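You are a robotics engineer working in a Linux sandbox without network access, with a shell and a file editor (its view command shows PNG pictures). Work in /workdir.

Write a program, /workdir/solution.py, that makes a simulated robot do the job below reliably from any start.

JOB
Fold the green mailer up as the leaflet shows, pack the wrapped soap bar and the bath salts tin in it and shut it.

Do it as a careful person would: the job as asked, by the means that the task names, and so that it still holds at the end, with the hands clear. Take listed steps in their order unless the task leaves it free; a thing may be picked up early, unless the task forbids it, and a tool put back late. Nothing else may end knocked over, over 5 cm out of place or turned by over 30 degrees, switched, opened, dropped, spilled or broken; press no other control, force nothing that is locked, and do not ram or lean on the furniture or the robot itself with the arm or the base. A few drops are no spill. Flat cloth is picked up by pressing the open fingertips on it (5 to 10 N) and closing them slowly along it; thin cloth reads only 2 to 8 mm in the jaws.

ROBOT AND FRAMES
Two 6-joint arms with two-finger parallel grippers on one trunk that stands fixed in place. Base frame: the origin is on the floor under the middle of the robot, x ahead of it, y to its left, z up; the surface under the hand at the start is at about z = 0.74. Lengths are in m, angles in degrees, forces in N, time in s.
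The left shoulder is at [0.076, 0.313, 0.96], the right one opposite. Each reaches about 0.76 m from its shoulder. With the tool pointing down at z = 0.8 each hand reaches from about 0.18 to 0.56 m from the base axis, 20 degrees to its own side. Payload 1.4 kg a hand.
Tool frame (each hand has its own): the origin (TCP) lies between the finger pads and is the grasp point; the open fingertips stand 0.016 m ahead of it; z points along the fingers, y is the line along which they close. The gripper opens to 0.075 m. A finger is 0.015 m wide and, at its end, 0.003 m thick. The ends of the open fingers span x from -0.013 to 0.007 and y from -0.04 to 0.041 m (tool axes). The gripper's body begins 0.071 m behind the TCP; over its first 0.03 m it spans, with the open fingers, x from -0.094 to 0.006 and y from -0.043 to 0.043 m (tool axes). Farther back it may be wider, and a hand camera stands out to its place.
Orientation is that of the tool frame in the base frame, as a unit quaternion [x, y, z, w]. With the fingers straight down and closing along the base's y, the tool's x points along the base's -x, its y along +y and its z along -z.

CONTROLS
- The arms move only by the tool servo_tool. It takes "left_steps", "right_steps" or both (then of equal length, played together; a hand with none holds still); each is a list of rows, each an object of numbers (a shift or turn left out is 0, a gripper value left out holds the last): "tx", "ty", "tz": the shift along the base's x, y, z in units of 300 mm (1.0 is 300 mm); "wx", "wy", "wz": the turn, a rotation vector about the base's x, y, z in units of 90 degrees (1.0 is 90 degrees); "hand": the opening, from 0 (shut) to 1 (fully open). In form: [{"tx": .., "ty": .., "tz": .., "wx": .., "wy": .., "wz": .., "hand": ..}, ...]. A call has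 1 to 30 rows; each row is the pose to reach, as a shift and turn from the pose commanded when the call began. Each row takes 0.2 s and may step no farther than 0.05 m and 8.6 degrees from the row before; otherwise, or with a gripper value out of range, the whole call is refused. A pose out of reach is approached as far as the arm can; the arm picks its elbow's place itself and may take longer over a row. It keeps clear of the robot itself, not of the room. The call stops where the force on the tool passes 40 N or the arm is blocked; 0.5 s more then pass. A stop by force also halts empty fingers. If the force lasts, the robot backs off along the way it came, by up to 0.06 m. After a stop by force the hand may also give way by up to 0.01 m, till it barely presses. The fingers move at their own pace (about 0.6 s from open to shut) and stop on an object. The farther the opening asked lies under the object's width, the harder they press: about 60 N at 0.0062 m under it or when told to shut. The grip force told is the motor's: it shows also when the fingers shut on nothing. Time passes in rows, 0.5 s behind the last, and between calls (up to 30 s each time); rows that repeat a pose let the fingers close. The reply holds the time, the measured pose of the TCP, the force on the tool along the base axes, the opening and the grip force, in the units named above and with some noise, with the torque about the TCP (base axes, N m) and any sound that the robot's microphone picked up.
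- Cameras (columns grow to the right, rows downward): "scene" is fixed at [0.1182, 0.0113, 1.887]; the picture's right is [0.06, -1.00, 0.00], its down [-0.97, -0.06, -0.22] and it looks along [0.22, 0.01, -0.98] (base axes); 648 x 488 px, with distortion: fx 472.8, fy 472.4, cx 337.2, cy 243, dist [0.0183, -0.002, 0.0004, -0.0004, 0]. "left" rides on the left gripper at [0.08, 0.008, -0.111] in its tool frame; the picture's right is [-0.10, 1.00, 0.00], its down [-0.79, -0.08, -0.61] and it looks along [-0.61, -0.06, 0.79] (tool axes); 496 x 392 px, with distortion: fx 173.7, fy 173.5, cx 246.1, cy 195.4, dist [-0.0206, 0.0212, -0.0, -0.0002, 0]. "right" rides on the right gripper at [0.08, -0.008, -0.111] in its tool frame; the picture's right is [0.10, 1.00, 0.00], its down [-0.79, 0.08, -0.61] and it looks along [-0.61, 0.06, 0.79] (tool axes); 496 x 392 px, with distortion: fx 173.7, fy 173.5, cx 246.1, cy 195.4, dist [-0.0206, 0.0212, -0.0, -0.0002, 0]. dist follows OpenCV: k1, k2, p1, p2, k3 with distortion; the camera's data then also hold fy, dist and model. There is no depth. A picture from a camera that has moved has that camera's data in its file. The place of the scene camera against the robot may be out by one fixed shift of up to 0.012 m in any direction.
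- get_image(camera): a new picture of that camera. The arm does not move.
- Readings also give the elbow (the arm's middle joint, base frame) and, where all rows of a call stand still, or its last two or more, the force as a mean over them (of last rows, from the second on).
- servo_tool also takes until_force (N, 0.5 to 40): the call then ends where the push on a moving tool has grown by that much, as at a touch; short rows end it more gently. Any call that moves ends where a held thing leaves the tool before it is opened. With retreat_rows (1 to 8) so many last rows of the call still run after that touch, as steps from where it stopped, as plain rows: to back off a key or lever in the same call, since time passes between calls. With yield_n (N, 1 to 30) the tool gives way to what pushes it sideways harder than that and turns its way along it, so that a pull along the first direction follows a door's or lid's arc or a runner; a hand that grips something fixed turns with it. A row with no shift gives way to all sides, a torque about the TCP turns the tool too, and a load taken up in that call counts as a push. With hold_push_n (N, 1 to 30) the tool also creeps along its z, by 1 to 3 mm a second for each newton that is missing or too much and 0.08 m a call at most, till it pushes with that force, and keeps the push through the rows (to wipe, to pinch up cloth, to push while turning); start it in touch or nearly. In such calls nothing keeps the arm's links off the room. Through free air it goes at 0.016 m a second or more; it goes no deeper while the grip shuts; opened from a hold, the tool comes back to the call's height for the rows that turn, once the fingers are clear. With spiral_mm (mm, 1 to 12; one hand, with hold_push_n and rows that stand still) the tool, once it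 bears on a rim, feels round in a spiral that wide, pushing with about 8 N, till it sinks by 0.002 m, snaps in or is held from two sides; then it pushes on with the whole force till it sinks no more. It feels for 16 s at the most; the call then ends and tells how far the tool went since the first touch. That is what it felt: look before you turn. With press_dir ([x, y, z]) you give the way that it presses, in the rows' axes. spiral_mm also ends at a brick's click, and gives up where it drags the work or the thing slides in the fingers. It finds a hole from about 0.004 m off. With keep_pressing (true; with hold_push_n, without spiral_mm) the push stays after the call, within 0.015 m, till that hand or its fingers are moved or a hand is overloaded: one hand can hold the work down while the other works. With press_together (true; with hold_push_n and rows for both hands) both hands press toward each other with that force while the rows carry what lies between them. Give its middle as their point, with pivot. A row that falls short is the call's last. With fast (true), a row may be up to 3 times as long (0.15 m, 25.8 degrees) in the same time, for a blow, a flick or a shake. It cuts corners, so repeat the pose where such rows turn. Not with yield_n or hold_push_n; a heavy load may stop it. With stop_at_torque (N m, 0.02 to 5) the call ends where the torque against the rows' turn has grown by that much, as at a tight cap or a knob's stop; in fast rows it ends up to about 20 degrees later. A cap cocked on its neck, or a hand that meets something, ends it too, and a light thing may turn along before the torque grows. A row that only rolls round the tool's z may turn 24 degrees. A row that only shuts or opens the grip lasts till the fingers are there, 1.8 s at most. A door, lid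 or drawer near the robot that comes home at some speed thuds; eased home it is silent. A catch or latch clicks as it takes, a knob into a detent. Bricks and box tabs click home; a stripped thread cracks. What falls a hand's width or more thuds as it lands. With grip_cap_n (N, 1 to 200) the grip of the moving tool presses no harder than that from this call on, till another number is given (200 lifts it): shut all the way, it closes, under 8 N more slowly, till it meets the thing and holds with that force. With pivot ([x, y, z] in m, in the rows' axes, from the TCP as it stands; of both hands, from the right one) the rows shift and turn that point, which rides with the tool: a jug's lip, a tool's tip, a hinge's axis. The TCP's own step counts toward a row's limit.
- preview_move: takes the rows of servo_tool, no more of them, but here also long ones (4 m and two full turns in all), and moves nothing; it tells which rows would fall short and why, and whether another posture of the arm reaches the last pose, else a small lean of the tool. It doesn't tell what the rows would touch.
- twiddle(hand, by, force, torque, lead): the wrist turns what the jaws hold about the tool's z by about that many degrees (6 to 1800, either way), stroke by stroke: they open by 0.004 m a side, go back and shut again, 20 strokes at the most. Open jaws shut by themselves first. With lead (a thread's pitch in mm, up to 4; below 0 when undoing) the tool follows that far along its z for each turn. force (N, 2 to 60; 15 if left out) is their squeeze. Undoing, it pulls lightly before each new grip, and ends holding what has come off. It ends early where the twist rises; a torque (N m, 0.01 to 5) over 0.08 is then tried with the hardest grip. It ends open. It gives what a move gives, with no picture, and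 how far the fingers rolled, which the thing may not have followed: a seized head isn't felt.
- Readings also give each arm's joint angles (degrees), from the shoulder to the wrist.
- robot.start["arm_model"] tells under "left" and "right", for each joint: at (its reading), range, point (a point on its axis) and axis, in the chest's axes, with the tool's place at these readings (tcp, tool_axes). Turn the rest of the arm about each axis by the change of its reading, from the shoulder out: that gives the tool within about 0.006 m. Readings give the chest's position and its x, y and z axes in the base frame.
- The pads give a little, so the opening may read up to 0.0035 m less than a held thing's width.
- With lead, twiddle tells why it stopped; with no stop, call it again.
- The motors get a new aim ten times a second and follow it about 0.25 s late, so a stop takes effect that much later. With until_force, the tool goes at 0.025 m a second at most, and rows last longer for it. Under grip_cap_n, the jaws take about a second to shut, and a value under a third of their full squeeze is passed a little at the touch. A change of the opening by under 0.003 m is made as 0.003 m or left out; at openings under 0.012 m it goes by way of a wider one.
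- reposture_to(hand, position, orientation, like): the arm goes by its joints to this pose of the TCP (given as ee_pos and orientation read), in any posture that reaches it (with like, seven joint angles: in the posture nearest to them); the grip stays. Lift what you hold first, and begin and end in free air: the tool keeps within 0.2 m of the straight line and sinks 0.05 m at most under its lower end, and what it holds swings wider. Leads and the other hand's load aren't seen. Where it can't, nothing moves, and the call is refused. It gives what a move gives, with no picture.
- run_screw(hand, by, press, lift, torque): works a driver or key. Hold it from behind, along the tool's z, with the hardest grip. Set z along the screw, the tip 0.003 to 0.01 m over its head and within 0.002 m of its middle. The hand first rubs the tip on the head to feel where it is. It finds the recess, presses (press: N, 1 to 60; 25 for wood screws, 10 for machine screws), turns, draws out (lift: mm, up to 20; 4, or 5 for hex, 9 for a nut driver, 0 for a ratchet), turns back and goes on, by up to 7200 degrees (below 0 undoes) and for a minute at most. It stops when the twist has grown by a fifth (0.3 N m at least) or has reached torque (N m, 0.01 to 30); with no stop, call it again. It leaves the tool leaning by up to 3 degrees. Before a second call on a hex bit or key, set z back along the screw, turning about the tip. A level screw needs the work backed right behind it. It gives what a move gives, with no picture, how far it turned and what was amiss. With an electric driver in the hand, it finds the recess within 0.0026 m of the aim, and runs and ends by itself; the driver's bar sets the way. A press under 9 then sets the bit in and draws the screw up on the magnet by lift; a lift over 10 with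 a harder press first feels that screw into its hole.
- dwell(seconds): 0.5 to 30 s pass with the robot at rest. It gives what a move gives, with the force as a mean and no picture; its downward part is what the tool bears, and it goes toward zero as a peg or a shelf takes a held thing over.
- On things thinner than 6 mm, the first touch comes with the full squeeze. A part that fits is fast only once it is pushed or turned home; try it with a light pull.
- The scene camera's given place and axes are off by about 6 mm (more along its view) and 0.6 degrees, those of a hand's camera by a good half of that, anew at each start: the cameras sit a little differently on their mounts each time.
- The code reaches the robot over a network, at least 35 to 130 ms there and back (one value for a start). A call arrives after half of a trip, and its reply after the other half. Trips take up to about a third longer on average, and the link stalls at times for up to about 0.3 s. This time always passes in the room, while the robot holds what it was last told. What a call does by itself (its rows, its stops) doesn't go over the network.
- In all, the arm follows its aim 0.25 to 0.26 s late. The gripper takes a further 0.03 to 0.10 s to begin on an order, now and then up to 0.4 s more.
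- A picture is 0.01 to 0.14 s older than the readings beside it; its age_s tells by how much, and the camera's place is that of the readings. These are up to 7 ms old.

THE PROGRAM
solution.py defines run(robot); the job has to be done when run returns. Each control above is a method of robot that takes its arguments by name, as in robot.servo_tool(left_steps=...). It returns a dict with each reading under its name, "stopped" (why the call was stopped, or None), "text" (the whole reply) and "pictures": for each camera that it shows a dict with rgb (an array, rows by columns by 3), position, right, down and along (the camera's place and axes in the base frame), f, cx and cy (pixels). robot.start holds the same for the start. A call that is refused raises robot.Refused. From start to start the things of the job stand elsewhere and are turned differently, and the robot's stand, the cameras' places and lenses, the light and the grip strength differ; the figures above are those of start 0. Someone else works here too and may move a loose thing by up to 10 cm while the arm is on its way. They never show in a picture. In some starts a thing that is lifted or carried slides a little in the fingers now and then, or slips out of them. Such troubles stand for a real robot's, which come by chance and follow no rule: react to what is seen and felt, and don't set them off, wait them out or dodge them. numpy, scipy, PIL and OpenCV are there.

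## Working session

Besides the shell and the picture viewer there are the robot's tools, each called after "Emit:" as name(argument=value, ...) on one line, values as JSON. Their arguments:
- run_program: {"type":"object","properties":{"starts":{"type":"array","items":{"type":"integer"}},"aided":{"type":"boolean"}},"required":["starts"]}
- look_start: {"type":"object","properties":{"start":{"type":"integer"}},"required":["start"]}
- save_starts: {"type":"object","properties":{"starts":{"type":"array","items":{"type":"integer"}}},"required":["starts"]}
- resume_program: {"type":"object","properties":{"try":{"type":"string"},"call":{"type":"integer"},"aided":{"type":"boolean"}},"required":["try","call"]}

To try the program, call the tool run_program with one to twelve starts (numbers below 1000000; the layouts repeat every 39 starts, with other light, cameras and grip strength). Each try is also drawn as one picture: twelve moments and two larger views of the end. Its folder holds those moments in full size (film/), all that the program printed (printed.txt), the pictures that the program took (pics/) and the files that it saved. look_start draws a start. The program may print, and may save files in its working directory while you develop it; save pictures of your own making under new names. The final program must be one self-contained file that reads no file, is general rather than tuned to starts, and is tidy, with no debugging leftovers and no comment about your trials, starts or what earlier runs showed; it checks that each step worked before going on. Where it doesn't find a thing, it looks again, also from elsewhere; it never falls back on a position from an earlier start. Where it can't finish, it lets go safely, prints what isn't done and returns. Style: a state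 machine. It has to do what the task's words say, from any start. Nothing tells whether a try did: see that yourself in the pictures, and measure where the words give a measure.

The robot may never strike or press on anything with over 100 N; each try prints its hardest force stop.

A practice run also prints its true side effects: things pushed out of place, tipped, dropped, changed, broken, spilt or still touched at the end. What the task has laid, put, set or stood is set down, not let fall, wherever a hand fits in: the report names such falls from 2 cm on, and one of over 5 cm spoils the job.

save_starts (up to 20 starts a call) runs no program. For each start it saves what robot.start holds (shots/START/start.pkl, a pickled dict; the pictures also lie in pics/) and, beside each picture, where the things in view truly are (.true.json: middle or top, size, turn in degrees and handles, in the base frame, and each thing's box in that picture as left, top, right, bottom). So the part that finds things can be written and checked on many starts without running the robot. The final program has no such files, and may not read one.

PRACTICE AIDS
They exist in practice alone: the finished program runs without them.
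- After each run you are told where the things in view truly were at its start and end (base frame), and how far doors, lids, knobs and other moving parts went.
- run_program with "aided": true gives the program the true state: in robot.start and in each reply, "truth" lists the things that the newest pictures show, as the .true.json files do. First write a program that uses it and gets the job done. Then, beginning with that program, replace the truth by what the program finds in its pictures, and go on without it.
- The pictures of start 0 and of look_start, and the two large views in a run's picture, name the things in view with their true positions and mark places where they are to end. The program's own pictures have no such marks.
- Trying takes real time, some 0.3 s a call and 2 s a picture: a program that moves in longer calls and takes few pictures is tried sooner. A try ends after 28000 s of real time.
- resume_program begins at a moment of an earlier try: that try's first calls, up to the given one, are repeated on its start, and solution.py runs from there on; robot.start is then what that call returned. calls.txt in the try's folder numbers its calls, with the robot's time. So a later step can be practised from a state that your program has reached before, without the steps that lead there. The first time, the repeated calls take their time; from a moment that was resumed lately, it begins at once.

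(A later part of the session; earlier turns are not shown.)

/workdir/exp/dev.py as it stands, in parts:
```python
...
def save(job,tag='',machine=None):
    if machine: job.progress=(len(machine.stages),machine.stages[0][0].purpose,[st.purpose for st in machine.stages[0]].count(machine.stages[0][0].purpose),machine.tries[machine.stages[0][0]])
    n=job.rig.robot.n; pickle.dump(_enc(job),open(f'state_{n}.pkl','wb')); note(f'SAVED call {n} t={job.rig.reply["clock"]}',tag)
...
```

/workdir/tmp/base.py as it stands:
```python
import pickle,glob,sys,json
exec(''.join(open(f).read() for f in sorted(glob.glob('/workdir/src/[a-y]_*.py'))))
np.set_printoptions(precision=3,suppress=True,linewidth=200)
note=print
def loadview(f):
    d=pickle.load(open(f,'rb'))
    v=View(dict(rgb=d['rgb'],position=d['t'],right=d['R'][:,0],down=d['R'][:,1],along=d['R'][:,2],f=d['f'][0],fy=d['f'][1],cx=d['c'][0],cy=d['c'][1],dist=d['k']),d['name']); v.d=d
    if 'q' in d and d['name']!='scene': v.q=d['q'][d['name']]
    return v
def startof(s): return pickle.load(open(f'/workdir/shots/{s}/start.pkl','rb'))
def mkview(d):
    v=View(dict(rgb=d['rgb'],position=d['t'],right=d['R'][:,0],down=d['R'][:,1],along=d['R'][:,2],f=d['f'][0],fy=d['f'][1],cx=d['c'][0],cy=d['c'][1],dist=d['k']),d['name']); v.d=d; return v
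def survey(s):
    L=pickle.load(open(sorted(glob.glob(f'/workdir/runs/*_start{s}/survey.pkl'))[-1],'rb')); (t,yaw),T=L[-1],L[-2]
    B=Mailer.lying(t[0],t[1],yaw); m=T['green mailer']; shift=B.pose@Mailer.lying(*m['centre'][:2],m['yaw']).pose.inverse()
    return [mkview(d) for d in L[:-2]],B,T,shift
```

```bash
cd /workdir && python3 -c "
from PIL import Image
R='runs/148_start70/pics/'
names=['535_right','530_left','531_right','551_left','552_right','570_left','571_right','566_left','567_right']
m=Image.new('RGB',(496*3,392*3))
for i,n in enumerate(names): m.paste(Image.open(R+n+'.png'),(496*(i%3),392*(i//3)))
m.save('tmp/m.png')"; sed -n '519,541p' runs/148_start70/calls.txt | tr '\n' ';'; grep -h -A5 " at tuck right" runs/148_start{65,75,72}/log.txt | cut -c1-170; cat exp/inspect_only.py
```

```text
519 1116.2 s get_image;520 1119.2 s servo_tool;521 1130.8 s servo_tool;522 1134.6 s servo_tool;523 1136.8 s servo_tool;524 1139.1 s servo_tool;525 1142.1 s servo_tool;526 1143.0 s servo_tool;527 1145.0 s servo_tool;528 1146.4 s servo_tool;529 1153.0 s dwell;530 1159.6 s servo_tool;531 1160.3 s servo_tool;532 1165.6 s servo_tool;533 1165.7 s get_image;534 1165.8 s get_image;535 1165.8 s get_image;536 1169.5 s servo_tool;537 1169.5 s get_image;538 1169.6 s get_image;539 1172.6 s servo_tool;540 1182.3 s servo_tool;   [531] at tuck right tip [0.3709 0.0202 0.8932] box [  1.7 -38.1 152.2] err [ 0.  -1.7 -2.9] [-0.1  0.3 -0.2] F [-2.1, -3.5, -0.8] w 0.0458
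   [532] bent right tip [0.3943 0.0235 0.8528] box [ -0.1 -14.6 111.8] err [ 1.3  0.2 -0.3] [-0.1 -0.  -0.6] F [-5.3, -2.7, 1.2] w 0.0458
   [533] entered right tip [0.3885 0.0239 0.8216] box [ -0.9 -20.3  80.6] err [5.3 1.3 0.5] [-0.1 -1.8 -0. ] F [-5.4, -2.8, 3.0] w 0.0461
   [534] opened right tip [0.3632 0.0148 0.8027] box [  6.6 -46.1  61.7] err [-2.3 -6.8 -8.5] [-1.5  1.2 -0.5] F [6.0, 1.5, 0.9] w 0.0722
   [535] down right tip [0.3638 0.0156 0.7959] box [  5.8 -45.5  54.9] err [ 0.1 -5.8 -0.5] [-1.2 -0.2 -0.8] F [-1.4, -4.1, 13.1] w 0.072
[546] SEE 0.92 4.9s at [0.403 0.018] -89.0 off [-6.  -6.  -2.5] err [-0.4 -2.1 -0.1] tilt 0 lid*=89(-3) tuck*=88(+0) wingR=95(+4) wingL=97(+1)
--
   [473] at tuck right tip [0.3791 0.0162 0.8968] box [  2.3 -36.7 155.8] err [-0.3 -2.3 -3. ] [-0.1  0.5 -0.1] F [-2.6, -3.6, -0.1] w 0.046
   [474] bent right tip [0.3973 0.0187 0.8523] box [  1.  -18.4 111.3] err [-2.4 -1.1 -0.8] [-0.3  0.3 -0.1] F [-5.6, -4.3, 2.0] w 0.0464
   [475] entered right tip [0.3883 0.0185 0.8175] box [  0.5 -27.4  76.5] err [-1.8 -0.7 -3.6] [-0.4  0.1  0.3] F [-4.1, -1.9, 2.5] w 0.046
   [476] opened right tip [0.3681 0.0096 0.8012] box [  8.1 -48.2  60.2] err [ -4.3  -8.4 -10. ] [-1.5  1.5 -0.3] F [5.0, 1.7, -0.6] w 0.0722
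   [477] down right tip [0.3693 0.0109 0.7969] box [  6.9 -46.8  55.9] err [-1.1 -7.   0.6] [-0.9  0.2 -0.6] F [-1.6, -2.9, 12.1] w 0.0722
[488] SEE 0.92 5.9s at [0.412 0.015] -87.5 off [-3.2 -5.5 -1.3] err [-0.2 -0.7  0.1] tilt 0 lid*=89(-3) tuck*=88(+0) wingR=98(+2) wingL=93(-1)
--
   [579] at tuck right tip [0.3749 0.0167 0.8964] box [  2.2 -38.1 155.4] err [-1.1 -2.2 -2.2] [-0.2  0.2 -0.1] F [-2.3, -3.5, -0.6] w 0.046
   [580] bent right tip [0.3948 0.0197 0.8534] box [  0.4 -18.2 112.4] err [-2.2 -0.5  0.3] [-0.3  0.1 -0.1] F [-5.4, -3.6, 2.2] w 0.046
   [581] entered right tip [0.3891 0.0201 0.8216] box [ -0.4 -23.8  80.6] err [1.8 0.5 0.5] [-0.3 -1.   0.1] F [-6.0, -2.6, 2.4] w 0.0463
   [582] opened right tip [0.3659 0.0103 0.8027] box [  8.  -47.6  61.7] err [-3.7 -8.2 -8.5] [-1.7  1.4 -0.3] F [4.3, 1.8, 0.3] w 0.0715
   [583] down right tip [0.3663 0.0104 0.7946] box [  7.9 -47.1  53.6] err [-1.4 -8.  -1.8] [-1.4  0.2 -0.4] F [-0.5, -2.8, 12.4] w 0.0715
[594] SEE 0.93 7.1s at [0.405 0.013] -84.3 off [-8.1 -8.1  2.2] err [-1.4 -1.3 -0.4] tilt 0 lid*=89(-3) tuck*=88(+0) wingR=94(+1) wingL=98(+2)
def run(robot):
    print(robot.start['text'][:1500])
    T={}
    for c in ('scene','left','right'):
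        for t in robot.get_image(camera=c).get('truth',[]): T[t['name']]=t
    print('; '.join(f"{k.replace('green mailer ','')}={t.get('now',t.get('centre'))}" for k,t in T.items()))
```

View /workdir/tmp/m.png

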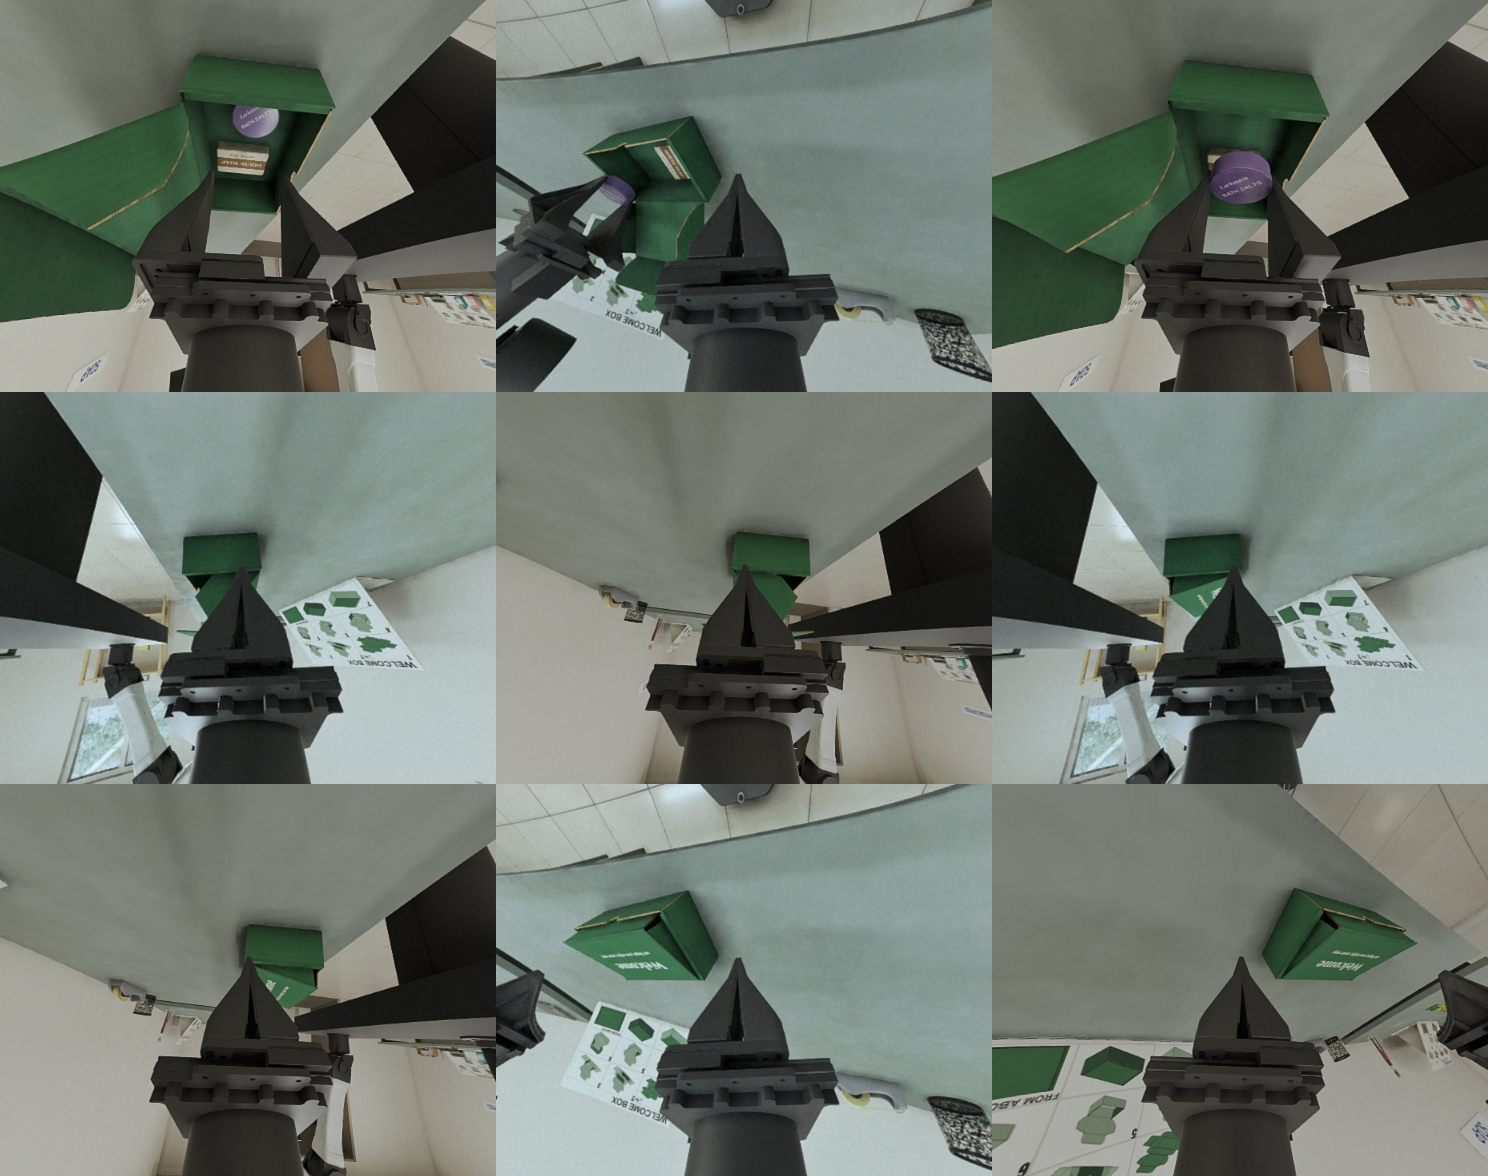

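```bash
cd /workdir && cat rs; grep -n "see_" -B3 -A12 exp/ops.py | head -60; cat tmp/tk2.py | head -40
```

```text
#!/bin/bash
# rs dir from n: rl without the mailer's place on peeks, SEE lines cut to starred or wrong creases
./rl "$1" "$2" 2000 | python3 -c "
import sys,re
for l in sys.stdin:
    l=l.rstrip()
    if ' SEE ' in l:
        h,*t=re.split(r' (?=\w+\*?=)',l); t=[x for x in t if '*' in x or re.search(r'\([-+]([4-9]|\d\d)',x)]
        l=re.sub(r' off \[[^]]*\]','',h)+' '+' '.join(t)
    else: l=re.sub(r' 0\.\d+,-?0\.\d+,',' y',l)
    if l: print(l[:int('${C:-170}')])
" | head -${3:-60}
31-    note(f'[{rig.robot.n}] SEE {share:.2f} {dt:.1f}s at',np.round(m.pose.t[:2],3),round(m.yaw,1),'off',np.round(m.pose.minus(pose)[[0,1,5]]*(1000,1000,57.3),1),txt,ang)
32-    pickle.dump(dict(views=dump,before=(before.pose.t,before.pose.R,before.angles),true=true,got=(m.pose.t,m.pose.R,m.angles,share),
33-        pose=(pose.t,pose.R),angles=angles,touched=set(touched),pinned=job.pinned and job.pinned[:2],
34:        things={n:(t.pose.t,t.pose.R) for n,t in job.things.items()},tips={h:(rig.tip(h).t,rig.tip(h).R,rig.width(h),rig.keys[h].push) for h in SIDES}),open(f'see_{rig.robot.n:04d}.pkl','wb'))
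35-    return m,share
36-def fine(job,*names): note('     ',' '.join(f"{k}={job.rig.robot.truth[k]['now']}" for k in names))
"""tk.py files: the tracker on dumps; prints the cases where a crease is off"""
exec(open('/workdir/tmp/base.py').read().replace("sorted(glob.glob('/workdir/src/[a-y]_*.py'))","sorted(glob.glob('/tmp/srcx/[a-y]_*.py'))"))
import time
def sights_of(d):
    out=[]
    for v in d['views']:
        rgb=cv2.imdecode(np.frombuffer(v['png'],np.uint8),1)[...,::-1]
        V=View(dict(rgb=rgb,position=v['t'],right=v['R'][:,0],down=v['R'][:,1],along=v['R'][:,2],f=v['f'][0],fy=v['f'][1],cx=v['c'][0],cy=v['c'][1],dist=v['k']),v['name'],v['gains'])
        out.append(Sight(V,v['doubt']))
    return out
def errs(A,T):
    e={k:A[k]-T[k] for k in T if not k.startswith(('top','inner'))}
    for s in 'LR':
        if 'top'+s in T and 'inner'+s in T: e['ti'+s]=A['top'+s]+A['inner'+s]-T['top'+s]-T['inner'+s]
    return ' '.join(f'{k}{v:+.0f}' for k,v in e.items() if abs(v)>8)
if __name__=='__main__':
  n=0;t0=time.process_time()
  for f in sys.argv[1:]:
    d=pickle.load(open(f,'rb'))
    if not d['true']: continue
    b=Mailer(Pose(*d['before'][:2]),d['before'][2])
    m,share=track(sights_of(d),b,Pose(*d['pose']),d['angles'],d['touched']); n+=1
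    old,new=errs(d['got'][2],d['true'][2]),errs(m.angles,d['true'][2])
    if old or new: print(f[5:].replace('_start','s').replace('/see_',' ')[:-4],f"{d['got'][3]:.2f} [{old}] -> {share:.2f} [{new}]",flush=True)
  print(n,'cases',round((time.process_time()-t0)/n,2),'s each')
```

```bash
cd /workdir && ls && wc -l src/* && cat src/j_lid.py
```

```text
dsum
exp
final.py
last
lg
ls1
mk.py
mku
odd
old
pic
pics
rl
rs
runs
shots
solution.py
src
start0
steps
tmp
wl
   118 src/a_geo.py
    62 src/b_cam.py
   134 src/c_arm.py
   170 src/d_rig.py
   137 src/e_model.py
   160 src/f_see.py
   130 src/f_table.py
   142 src/f_track.py
   149 src/g_job.py
   180 src/h_fold.py
   214 src/i_walls.py
   166 src/j_lid.py
   232 src/k_move.py
   104 src/l_plan.py
   173 src/m_machine.py
  2271 total


    # ------------------------------------------------------------ the lid's flaps

    def on_tuck(self, lid, tuck, grip, out=0.0, askew=0.0, **more):
        """The key at which the left hand has the tuck flap's left end between its fingers."""
        box, slant = self.box.folded(lid=lid, tuck=tuck), 15
        R = box.panels['tuck'].R @ ry(askew) @ aim((cos(slant), -sin(slant), 0), (0, -1, 0))
        return Key(box.at(-58, 249, 0, 'tuck') - R[:, 2] * out / 1000, R, grip, **more)

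    def fold_tuck(self, end=112):
        """Takes the tuck flap by its end and rolls it over."""
        self.steady(RIGHT)
        lid, tuck, key = self.box.angles['lid'], self.box.angles['tuck'], self.on_tuck
        self.go(LEFT, [key(lid + 12, tuck - 12, 0.06, 90, 22), key(lid + 4, tuck, 0.06, 45, 18),
                       key(lid + 4, tuck, 0.06, 0, 8, speed=0.06), key(lid + 5, tuck, 0.03)])
        self.go(LEFT, key(lid + 5, tuck, 0.0, wait=5), squeeze=40)
        self.peek(LEFT, 'tuck gripped')
        self.check_board(LEFT, 'tuck flap')
        self.go(LEFT, [key(np.interp(a, (60, end), (lid + 5, 66 - end)), a, 0.0) for a in steps(tuck, end, 10)],
                speed=0.08)
        self.peek(LEFT, 'tuck over')
        self.rig.wait(2)
        rest = SET * (end - YIELD)
        self.go(LEFT, [key(np.interp(a, (rest, end), (lid, 66 - end)), a, 0.0) for a in steps(end, rest, 10)], speed=0.08)
        self.go(LEFT, [key(lid, rest, 0.03, wait=2, speed=0.08), key(lid, rest, 0.03, 45, speed=0.08),
                       key(lid + 8, rest, 0.03, 80, 15), self.ready(LEFT)])

    def bend_wing(self, s, end=82):
        """Takes a wing by its edge and rolls it round, which puts no load on the lid's own crease."""
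        self.steady(-s)
        back, lid, wing = (self.box.angles[name] for name in ('back', 'lid', 'wing' + LETTER[s]))
        first, rest = max(wing, 20), SET * (end - YIELD)

        def key(wing, grip=0.0, out=12, **more):
            return self.on_wing(s, back, lid, wing, grip, out, **more)

        self.go(s, [key(first, 0.06, 70), key(first, 0.06, speed=0.06), key(first, 0.02, wait=2)])
        self.go(s, key(first, wait=5), squeeze=40)
        self.check_board(s, 'wing')
        self.go(s, [key(a) for a in steps(first, end, 10)], speed=0.08)
        self.peek(s, 'wing bent')
        self.go(s, [*[key(a) for a in steps(end, rest, 10)], key(rest, 0.036, wait=3), key(rest, 0.036, 75)], speed=0.08)
        self.go(s, self.ready(s))

    def at_wing(self, s, out, front, opening, **more):
        """The key at which the foremost fingertip stands this far (mm) out from the wing's crease and before the lid."""
        box, slant = self.box, 5
        R = box.panels['lid'].R @ ry(-s * 15) @ aim((-s * cos(slant), -sin(slant), 0), (0, -1, 0))
        across = R[:, 1] * np.sign(R[:, 1] @ box.way(0, 0, 1, 'lid'))
        return Key(box.at(s * (82.6 + out), 173, front, 'lid') - across * opening / 2000, R, opening / 1000, **more)

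    def fold_wing(self, s, gap=21, hold=6):
        """Sweeps a wing round with one finger, the other passing behind the lid, and pinches it over."""
        self.steady(-s)
        rest = self.box.angles['wing' + LETTER[s]]

        def key(*a, **more):
            return self.at_wing(s, *a, **more)

        def swept(angle):
            radius = np.interp(angle, (55, 100), (35, 42))
            return key(radius * cos(angle) + 1, radius * sin(angle) + np.interp(angle, (40, 55, 75, 100), (0, 5, 3, 0)),
                       np.interp(angle, (30, 75), (10, 56)))

        behind = 35 * sin(rest) - 12
        self.go(s, [key(110, behind + 40, 10), key(85, behind, 10), key(38, behind, 10, speed=0.08)])
        self.go(s, [swept(a) for a in steps(rest, 70, 15)], speed=0.06)
        self.peek(s, 'half')
        self.go(s, [swept(a) for a in steps(70, 105, 15)], speed=0.06)
        self.peek(s, 'swept')
        self.go(s, [key(-24, 32, 48), key(-31, 22, 34)], speed=0.05, squeeze=20)
        self.peek(s, 'under')
        self.go(s, key(-36, gap - 10, gap, wait=2), speed=0.04)
        self.peek(s, 'pinched')
        self.rig.wait(hold)
        self.go(s, [key(-30, 24, 36), key(-12, 38, 50), key(12, 40, 50), key(70, 50, 50)], speed=0.08)
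        self.go(s, self.ready(s))

    # ------------------------------------------------------------ shutting

    def on_lid(self, lid, force, gap=0.0, reach=95, drag=0.0, **more):
        """The key at which the left hand's shut fingers hold the lid at this angle by its outer face."""
        box, R = self.box.folded(lid=lid), self.axes(LEFT, (42, np.interp(lid, (-35, 0), (12, 0)), 0))
        gap += box.pierced('lid', Pose(box.at(28, 118 + reach, 0, 'lid'), R)(FINGERS))
        return Key(box.at(28, 118 + reach, -gap, 'lid'), R, 0.0, force * box.way(0, -drag, 1, 'lid'), **more)

    def crease_lid(self):
        """Swings the lid down, its wings going inside, while the other hand keeps the mailer from sliding."""
        self.unpin()
        lid, stop = self.box.angles['lid'], self.key(RIGHT, 38, -65, 17, (54, 28, 120), push=self.box.way(0, 0.6), speed=0.06)

        def swing(first, last):
            return [self.on_lid(a, np.interp(a, (lid, 10), (0, 1)), 0, np.interp(a, (0, 85), (98, 75)), np.interp(a, (0, 25), (0, 1)))
                    for a in steps(first, last, 10)]

        behind = self.on_lid(lid, 0, 12)
        self.rig.move(left=[self.key(LEFT, 160, 100, 200, (42, 10, 0)),
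                            Key(behind.pose.t + self.box.way(-0.06, 0.01, 0.05), behind.pose.R), behind],
                      right=[self.backed(stop, 0.11), self.backed(stop, 0.03)])
        self.go(RIGHT, stop)
        self.peek(-1, 'behind')
        self.go(LEFT, swing(lid, 52), speed=0.06)
        self.peek(-1, '52')
        self.go(RIGHT, [self.backed(stop, 0.11), self.ready(RIGHT)])
        self.peek(-1, 'alone')
        self.go(LEFT, swing(52, 74), speed=0.06)
        self.peek(-1, '74')
        self.rig.wait(3)
        back = [self.on_lid(a, 0.5, 0, 75) for a in (60, 45, 30, 22)]
        self.go(LEFT, [*back, self.raised(back[-1], 0.05), self.ready(LEFT)], speed=0.08)

    def astride(self, lid, tuck, force, down=0.0, gap=0.0, **more):
        """The key at which the right hand has one fingertip on the tuck flap and the other on or over the lid."""
        box, opening, lean = self.box.folded(lid=lid, tuck=tuck), 0.046, between(ASTRIDE, lid)
        across = box.way(0, cos(lean[1]), sin(lean[1]))
        reach = ((opening - 0.003) * -across @ box.way(0, 0, 1, 'lid')) / sin(tuck)
        tip = box.at(0, 227.3 + (38 if tuck < 95 else min(42, 1000 * reach)), -1 - gap, 'tuck')
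        return Key(tip + across * opening / 2, self.axes(RIGHT, lean), opening,
                   force * box.way(0, 0, 1, 'tuck') - down * UP, **more)

    def over_lid(self, lid, force, opening=0.072, **more):
        """The key at which the rear finger of the open right hand holds the lid down."""
        box, lean = self.box.folded(lid=lid), between(ASTRIDE, lid)
        across = box.way(0, cos(lean[1]), sin(lean[1]))
        return Key(box.at(0, 184, -2, 'lid') - across * opening / 2, self.axes(RIGHT, lean), opening,
                   force * box.way(0, 0, 1, 'lid'), **more)

    def tuck_in(self):
        """Bends the tuck flap in and takes the lid down till the flap has entered behind the front wall."""
        lid, tuck = self.box.angles['lid'], self.box.angles['tuck']
        start = self.astride(lid, tuck, 0, gap=12)
        self.go(RIGHT, [self.backed(start, 0.05), start])
        self.peek(1, 'at tuck')
        self.go(RIGHT, [self.astride(lid, tuck + 15, 0.8), self.astride(min(lid, 44), 90, 1.6), self.astride(44, 114, 2.2)],
                speed=0.04)
        self.peek(1, 'bent')
        self.go(RIGHT, [self.astride(56, 115, 2.1, 1), self.astride(64, 112, 2, 2), self.astride(70, 109, 2, 3)], speed=0.04)
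        self.peek(1, 'entered')
        if self.rig.tip('right').t[2] > self.rig.keys['right'].pose.t[2]:
            self.rig.trim('right', UP[None])
        self.go(RIGHT, [self.over_lid(73, 4, 0.054, wait=1), self.over_lid(75, 3, 0.062, wait=1), self.over_lid(78, 3, wait=1)],
                speed=0.04)
        self.peek(1, 'opened')

    def shut(self):
        """With the left hand as a stop behind the mailer, the right one tucks the flap in and presses the lid home."""
        self.unpin()
        lean, clear = (48, -8, 90), self.key(RIGHT, 150, -70, 160, between(ASTRIDE, 0), 0.046)
        self.go(LEFT, [self.key(LEFT, 140, 110, 100, lean), self.key(LEFT, -45, 112, 40, lean), self.key(LEFT, -55, 108, 8, lean),
                       self.key(LEFT, -55, 85, 4, lean, speed=0.04), self.key(LEFT, -55, 85, 2, lean, push=-6 * UP)])
        self.go(RIGHT, clear)
        if self.box.angles['lid'] < 70:
            self.tuck_in()
        else:
            over = self.over_lid(self.box.angles['lid'] - 10, 0)
            self.go(RIGHT, [self.raised(over, 0.06), over])
        self.go(RIGHT, [self.over_lid(90, 3), self.over_lid(91, 6)], speed=0.04)
        self.peek(1, 'down')
        self.rig.wait(6)
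        eased, lifted = self.let_up(RIGHT)
        self.go(RIGHT, [eased, lifted, self.raised(lifted, 0.11), clear, self.ready(RIGHT)], speed=0.1)
        self.go(LEFT, [*self.let_up(LEFT), self.key(LEFT, -40, 110, 40, lean), self.key(LEFT, 60, 105, 150, lean), self.ready(LEFT)])

    def is_shut(self):
        return self.box.angles['lid'] >= 87 and min(self.box.angles[flap] for flap in ('tuck', 'wingL', 'wingR')) > 70
```

```bash
cd /workdir && cat src/m_machine.py && cat src/g_job.py
```

```text
# ---------------------------------------------------------------- the order of work

PATIENCE = 10                 # so many troubles without progress end the work


class Step:
    """One step: what it is for, how it is done, and how it shows that it is done.

    needs are the steps whose results it builds on, and outcome gives the expected angle and the range of each crease it bends.
    """

    def __init__(self, purpose, act, done, tries=4, needs=(), **outcome):
        self.purpose, self.act, self.done, self.tries, self.needs, self.outcome = purpose, act, done, tries, needs, outcome


def bent(least, *panels):
    return lambda job: sum(job.box.angles[panel] for panel in panels) >= least


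def ear_step(s, wall):
    ear = ear_name(s, wall)
    return Step(f'fold the {HAND[s]} ears in', lambda job: job.fold_ear(s, wall), bent(68, ear), 6, **{ear: (88, 30)})


def side_steps(s):
    outer, top, inner = (name + LETTER[s] for name in ('outer', 'top', 'inner'))
    lift = Step(f'lift the {HAND[s]} flap', lambda job: job.lift_flap(s), bent(9, outer, top, inner), 8,
                **{top: (2, 4), inner: (12, 14)})
    return [lift, Step(f'roll the {HAND[s]} wall in', lambda job: job.roll_side(s), lambda job: job.locked(top), 5, [lift],
                       **{outer: (85, 30), top: (90, 10), inner: (90, 40)})]


def wing_steps(s):
    wing = 'wing' + LETTER[s]
    bend = Step(f'bend the {HAND[s]} wing', lambda job: job.bend_wing(s), bent(28, wing), **{wing: (40, 25)})
    return [bend, Step(f'fold the {HAND[s]} wing', lambda job: job.fold_wing(s), bent(82, wing), 4, [bend], **{wing: (92, 30)})]


def packing_step(name):
    return Step(f'pack the {name}', lambda job: job.pack(job.things[name]), lambda job: job.holds(job.things[name]), 6)


LIFT_FRONT = Step('lift the front wall', lambda job: job.lift_front(), bent(8, 'front'), 12, front=(14, 18))
LIFT_WING = Step("lift the lid's wing", lambda job: job.lift_wing(),
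                 lambda job: bent(20, 'wingL')(job) or RAISE_LID.done(job), 12, wingL=(28, 30))
RAISE_LID = Step('raise the lid', lambda job: job.raise_lid(), bent(24, 'back', 'lid'), 5, [LIFT_WING],
                 back=(36, 25), lid=(0, 20), wingL=(28, 20))
FLAPS = [Step('fold the tuck flap', lambda job: job.fold_tuck(), bent(42, 'tuck'), tuck=(58, 30)),
         *wing_steps(LEFT), *wing_steps(RIGHT)]
CREASE_LID = Step('crease the lid', lambda job: job.crease_lid(), bent(28, 'lid'), 4, FLAPS, lid=(42, 25))
STAGES = [       # the steps of one stage are done with the mailer in one place
    [LIFT_FRONT, LIFT_WING, RAISE_LID],
    [Step('fold the back wall up', lambda job: job.fold_back_wall(),
          lambda job: job.box.angles['back'] > 72 and job.box.angles['lid'] < 0, 4,
          back=(86, 25), lid=(-30, 25), wingL=(24, 24), earBL=(-20, 30), earBR=(-20, 30)),
     Step('fold the front wall up', lambda job: job.fold_front_wall(), bent(70, 'front'), 4, [LIFT_FRONT],
          front=(88, 30), earFL=(-10, 30), earFR=(-10, 30)),
     *[ear_step(s, wall) for s in (LEFT, RIGHT) for wall in ('back', 'front')], *side_steps(RIGHT), *side_steps(LEFT)],
    FLAPS,
    [packing_step('soap'), packing_step('tin'), CREASE_LID,
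     Step('shut the lid', lambda job: job.shut(), lambda job: job.is_shut(), 5, [CREASE_LID], lid=(91, 45), tuck=(88, 35))]]


class Machine:
    """The state machine.  Each state is a method that gives the next state."""

    def __init__(self, job):
        self.job = job
        self.stages = [list(stage) for stage in STAGES]
        self.placed = self.cleared = False
        self.tries = collections.Counter()
        self.outcome, self.troubles = {}, 0

    def run(self):
        state = self.survey
        while state:
            try:
                state = state()
            except (Trouble, ValueError, cv2.error) as trouble:       # a fit to a poor picture may fail outright
                note('TROUBLE', trouble)
                self.troubles += 1
                self.reason = str(trouble)
                state = self.recover if self.troubles < PATIENCE else self.give_up

    def survey(self):
        self.job.survey()
        return self.clear

    def clear(self):
        """Gets the soap and the tin out of the way of the folding."""
        job = self.job
        for thing in job.things.values():
            for _ in range(4):
                if not job.aside(thing):
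                    job.put_aside(thing)
            if not job.aside(thing):
                raise Trouble(f'the {thing.name} stays in the way')
            job.park(HAND[thing.side])
        job.see(job.box.pose)
        self.cleared = True
        return self.choose

    def choose(self):
        """Strikes the steps that are done off the list."""
        while self.stages and self.stages[0][0].done(self.job):
            self.stages[0].pop(0)
            self.troubles = 0
            if not self.stages[0]:
                self.stages.pop(0)
                self.placed = False
        if not self.stages:
            return self.finish
        steps = self.stages[0]
        while wanting := [step for step in steps[0].needs if not step.done(self.job)]:
            steps.insert(0, wanting[0])
        if self.tries[steps[0]] >= steps[0].tries:
            self.reason = 'it did not work in several tries'
            return self.give_up
        return self.place

    def place(self):
        """Slides the mailer to where there is room for the stage, or for its first steps, unless it stands well enough."""
        job, (step, *rest) = self.job, self.stages[0]
        if self.placed and job.rehearse([step])(job.box.pose) > 2:
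            return self.work
        for count in dict.fromkeys((len(rest), len(rest) // 2, 0)):
            goal, room = job.place_for([step, *rest[:count]])
            if room > (7 if count else 2):
                slack = job.rehearse([step, *rest[:count]])
                note('PLACE', goal.t, round(heading(goal.R[:, 0])), count, len(rest), 'room', round(room), 'here', round(slack(job.box.pose)), 'gap', round(gap(job.box.pose, goal), 3))
                if gap(job.box.pose, goal) > 0.04 or slack(job.box.pose) < min(room, AMPLE) - 3:
                    job.bring(goal, slack)
                self.placed = True
                return self.work
        raise Trouble(f'there is no room on the table to {step.purpose}')

    def work(self):
        step = self.stages[0][0]
        self.job.attempt, self.outcome = self.tries[step], step.outcome
        note('STEP', step.purpose, self.tries[step] + 1)
        save(self.job, machine=self)
        self.tries[step] += 1
        step.act(self.job)
        return self.inspect

    def inspect(self):
        """Looks at what the last step has made of the mailer."""
        job = self.job
        job.see(**{name: hope for name, hope in self.outcome.items() if not job.locked(name)})
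        self.outcome = {}
        return self.choose if self.cleared else self.clear

    def recover(self):
        self.job.withdraw()
        if self.job.table is None:
            return self.survey
        following = self.inspect()
        while self.job.lost:
            self.job.search(self.job.things[self.job.lost.pop()])
        return following

    def finish(self):
        self.job.unpin()
        self.job.park()
        print('Done: the mailer is folded, packed and shut.')

    def give_up(self):
        print(f'Not done: {", ".join(dict.fromkeys(step.purpose for stage in self.stages for step in stage))} '
              f'({self.reason}).')
        note('GIVE UP', self.reason)
        self.job.withdraw()


# ---------------------------------------------------------------- the job

LEFT, RIGHT = -1, 1
HAND = {LEFT: 'left', RIGHT: 'right'}
LETTER = {LEFT: 'L', RIGHT: 'R'}
EDGE_HOLDS = ((16, 4, 17, 3), (16, 4, 17, 0), (19, 4, 20, 3), (17, 5, 13, 0))     # push of each fingertip, squeeze, inward push
PINS = {'back': (-12, -34, (28, 28, 90), 17), 'front': (28, 24, (30, 8, 90), 20)}     # by wall: place, lean, push
FRONT_PLAN = {10: (22, 6, 90, 40, -108), 45: (30, 16, 90, 40, -108), 90: (36, 25, 95, 42, -108),
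              125: (42, 30, 105, 62, -106)}
FRONT_EAR_PLAN = {0: (20, 25, 90, 129, -72), 35: (25, 22, 90, 128, -80), 80: (50, 8, 80, 125, -92),
                  150: (38, -12, 80, 122, -76)}
BACK_EAR_PLAN = {-40: (60, 10, 0, 136, 79), 0: (60, 10, 0, 128, 90), 80: (45, 30, 0, 128, 99), 150: (25, 53, 0, 128, 79)}
BACK_WALL_PLAN = {24: (0, 30, 1.0, 2), 50: (-8, 26, 1.7, 0.5), 90: (-14, 18, 2.1, 0),      # lid, wing, push, pull
                  140: (-52, 13, 3.0, 0), 162: (-70, 10, 4.0, 0)}
FLAP_PLAN = {15: (42, 11, 52, 1.5, 0, 3.5), 35: (40, 9, 50, 1.5, 0, 3.5), 48: (35, 7, 48, 1.5, 14, 3.5),
             60: (32, 5, 46, 1.5, 28, 3.5), 75: (30, 4, 45, 1.5, 28, 2), 91: (26, 5, 42, 1.5, 28, 1)}
TOP_ARC = ((20, 32, 40, 6), (36, 36, 36, 9.5), (55, 40, 30, 11), (78, 42, 22, 12), (95, 45, 14, 12.5))    # top, inner wall, lean, push
TAB_PULLS = ((85, 50, 8, 15), (83, 24, 4, 10), (81, 50, 14, 24),       # front wall's angle, height, squeeze, pull
             (85, 52, 20, 30), (88, 52, 24, 32), (83, 52, 16, 30))
BACK_PLAN = {0: (61, 40, -44, 78, 86)}
ASTRIDE = {56: (35, 26, 90), 68: (35, 12, 90)}          # the hand's lean, by the lid's angle
DRAG_SPOTS = [(-190, -25), (190, -25), (-196, 15), (196, 15), (-115, -85), (115, -85), (-115, 85), (115, 85),
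              (-110, 185), (110, 185), (0, 255), (0, 170), (0, 0), (0, -85)]
ASIDE_DEPTHS = {LEFT: (0.5, 0.45, 0.4), RIGHT: (0.37, 0.33, 0.29)}
ASIDE_HEADINGS = {LEFT: (5,), RIGHT: (20, 50, 80, -20)}
PACKED_AT = {'soap': (-20, 3, 90), 'tin': (38, 0, 180)}
SURVEY_VIEWS = ((0.33, 0.10, 0.92, -20, 0, 0), (0.30, 0.02, 0.86, 10, 20, -15), (0.40, 0.02, 0.87, -50, 15, 15),
                (0.36, -0.03, 0.86, -90, 25, 0), (0.28, 0.04, 0.85, -100, -5, -15), (0.38, 0.12, 0.85, -110, 10, 25),
                (0.35, 0.14, 0.85, -45, -10, -10))
LOOKOUTS = [(0.27, 0.36, 0.95, -25), (0.36, 0.36, 0.93, 25), (0.40, 0.25, 0.99, -20), (0.30, 0.22, 0.97, -80)]
HOME = Mailer.lying(0.38, 0.0, -86).pose
PLACES = sorted((Mailer.lying(0.38 + 0.012 * i, 0.025 * j, -86 + 4 * k).pose
                 for i in range(-5, 9) for j in range(-3, 8) for k in range(-6, 6)),
                key=lambda pose: gap(pose, HOME))
AMPLE = 10.0                  # slack beyond this is of no further use
SIDE_VIEWS = [(30, 5, 85), (10, 5, 70), (-10, 10, 50)]
FREE_DOUBT, PRESSED_DOUBT, SCENE_DOUBT = (0.0015, 0.4), (0.006, 2.0), (0.0015, 0.08)    # of a camera's pose: m, degrees
CREASE = 0.8                  # a crease's stiffness, in N m per radian and metre
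YIELD, SET = 15.0, 0.6        # a crease keeps about this share of what it is bent beyond this angle
CREASE_LENGTH = {name: np.ptp(OUTLINE[name] @ vec(*PANELS[name][2], 0)) for name in NAMES[1:]}


def steps(first, last, size):
    return np.linspace(first, last, max(1, int(np.ceil(abs(last - first) / size))) + 1)


def between(table, at):
    """The row of a table of rows by number, interpolated."""
    return [np.interp(at, list(table), column) for column in np.transpose(list(table.values()))]


def ear_name(s, wall):
    return f'ear{wall[0].upper()}{LETTER[s]}'


def hand_axes(yaw, out=0.0, roll=0.0):
    """Fingers down with the camera on the side opposite the heading yaw; out tilts them toward that heading."""
    return rz(yaw) @ ry(-out) @ rx(roll) @ DOWN


class Job:
    def __init__(self, robot):
        self.rig = Rig(robot)
        self.box = self.table = None
        self.things = {'soap': Thing('soap', LEFT, 0.046), 'tin': Thing('tin', RIGHT, 0.051)}
        self.pinned = None
        self.attempt = 0
        self.lost = set()                         # the things that have to be looked for
        self.loose = set()                        # the creases that have been bent and can still give

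    def park_key(self, name, grip=None):
        side = 1 if name == 'left' else -1
        return Key((0.27, side * 0.36, 0.95), hand_axes(-side * 25), grip)

    def park(self, *names, grip=None):
        self.rig.move(speed=0.2, settle=1, **{name: self.park_key(name, grip) for name in names or SIDES})

    def survey(self):
        """Finds the blank, measures the arms and the cameras against it, and finds the things and the free table."""
        rig, shots = self.rig, []
        rig.gains = {}
        self.park(grip=OPENING)
        first = [rig.look(name) for name in ('scene', *SIDES)]
        for name in SIDES:
            side = rig.arms[name].side
            for x, y, z, yaw, out, roll in SURVEY_VIEWS:
                rig.move(speed=0.2, settle=2, **{name: Key((x, side * y, z), hand_axes(side * yaw, out, side * roll))})
                shots.append(rig.look(name))
            self.park(name)
        scene = rig.look('scene')
        if green_has_moved(first[0], scene):
            raise Trouble('the blank was moved')
        blank, score = search_blank(first)
        if score < 0.45:
            blank, score = search_blank([*first, *shots])
        note('search', blank.pose.t, blank.yaw, score)
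        self.box = calibrate(rig, blank, shots)
        rig.gains = balance([*shots, scene], self.box)
        if locate_camera(scene, self.box, (16, 10, 5, 3, 3)) is not None:
            rig.scene_pose = scene.pose
        note('blank', self.box.pose.t, self.box.yaw, 'scene', scene.pose.minus(scene.told))
        views = [*shots, scene, *[rig.look(name) for name in SIDES]]
        for thing in self.things.values():
            if not thing.find(views):
                self.search(thing)
        self.table = Table(views, self.box, self.things.values())
        self.surveyed(views)

    def aside(self, thing):
        return np.linalg.norm(thing.pose.t - self.spot_for(thing)) < 0.04

    def see(self, pose=None, **angles):
        """Brings the mailer's model up to date from pictures.

        pose is where it has been slid to, and angles gives the expected angle and the range of each crease that has
        been worked on.  For those, the free hands also look from the side.
        """
        rig = self.rig
        self.loose |= set(angles)
        free = [s for s in HAND if not self.pinned or self.pinned[0] != s]
        for s in free:
            rig.realign(HAND[s])
        sights = [Sight(rig.look(HAND[s]), FREE_DOUBT if s in free else PRESSED_DOUBT) for s in HAND]
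        above = Sight(rig.look('scene'), SCENE_DOUBT)
        lookouts = {}
        for s in free if angles else ():
            keys = (self.key(s, 180, y, 105, (32, front, twist)) for y, front, twist in SIDE_VIEWS)
            lookouts[HAND[s]] = next((key for key in keys if self.slack(s, key) > 4), self.ready(s))
        if lookouts:
            rig.move(speed=0.2, settle=2, **lookouts)
            sights += [Sight(rig.look(name), FREE_DOUBT) for name in lookouts]
            rig.move(speed=0.2, settle=0, **{HAND[s]: self.ready(s) for s in free})
        box, share = track([*sights, above], self.box, pose or self.box.pose, angles, self.loose)
        if share < 0.5:
            raise Trouble('the mailer is not seen as it should be')
        self.box = box

    def withdraw(self):
        """Eases off and lets go, then takes both hands away along their fingers and upward."""
        order, self.pinned, ways = sorted(HAND, key=lambda s: bool(self.pinned and self.pinned[0] == s)), None, []
        for s in order:
            here = self.rig.here(HAND[s])
            free = Key(here.pose.t, here.pose.R, min(OPENING, self.rig.width(HAND[s]) + 0.016), wait=2)
            back = self.backed(free, 0.05)
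            ways.insert(0, (s, here))
            ways += [(s, key) for key in (free, back, self.raised(back, max(0.0, 0.9 - back.pose.t[2])), self.park_key(HAND[s]))]
        for s, key in ways:
            with contextlib.suppress(Trouble):
                self.go(s, key, speed=0.1)
```

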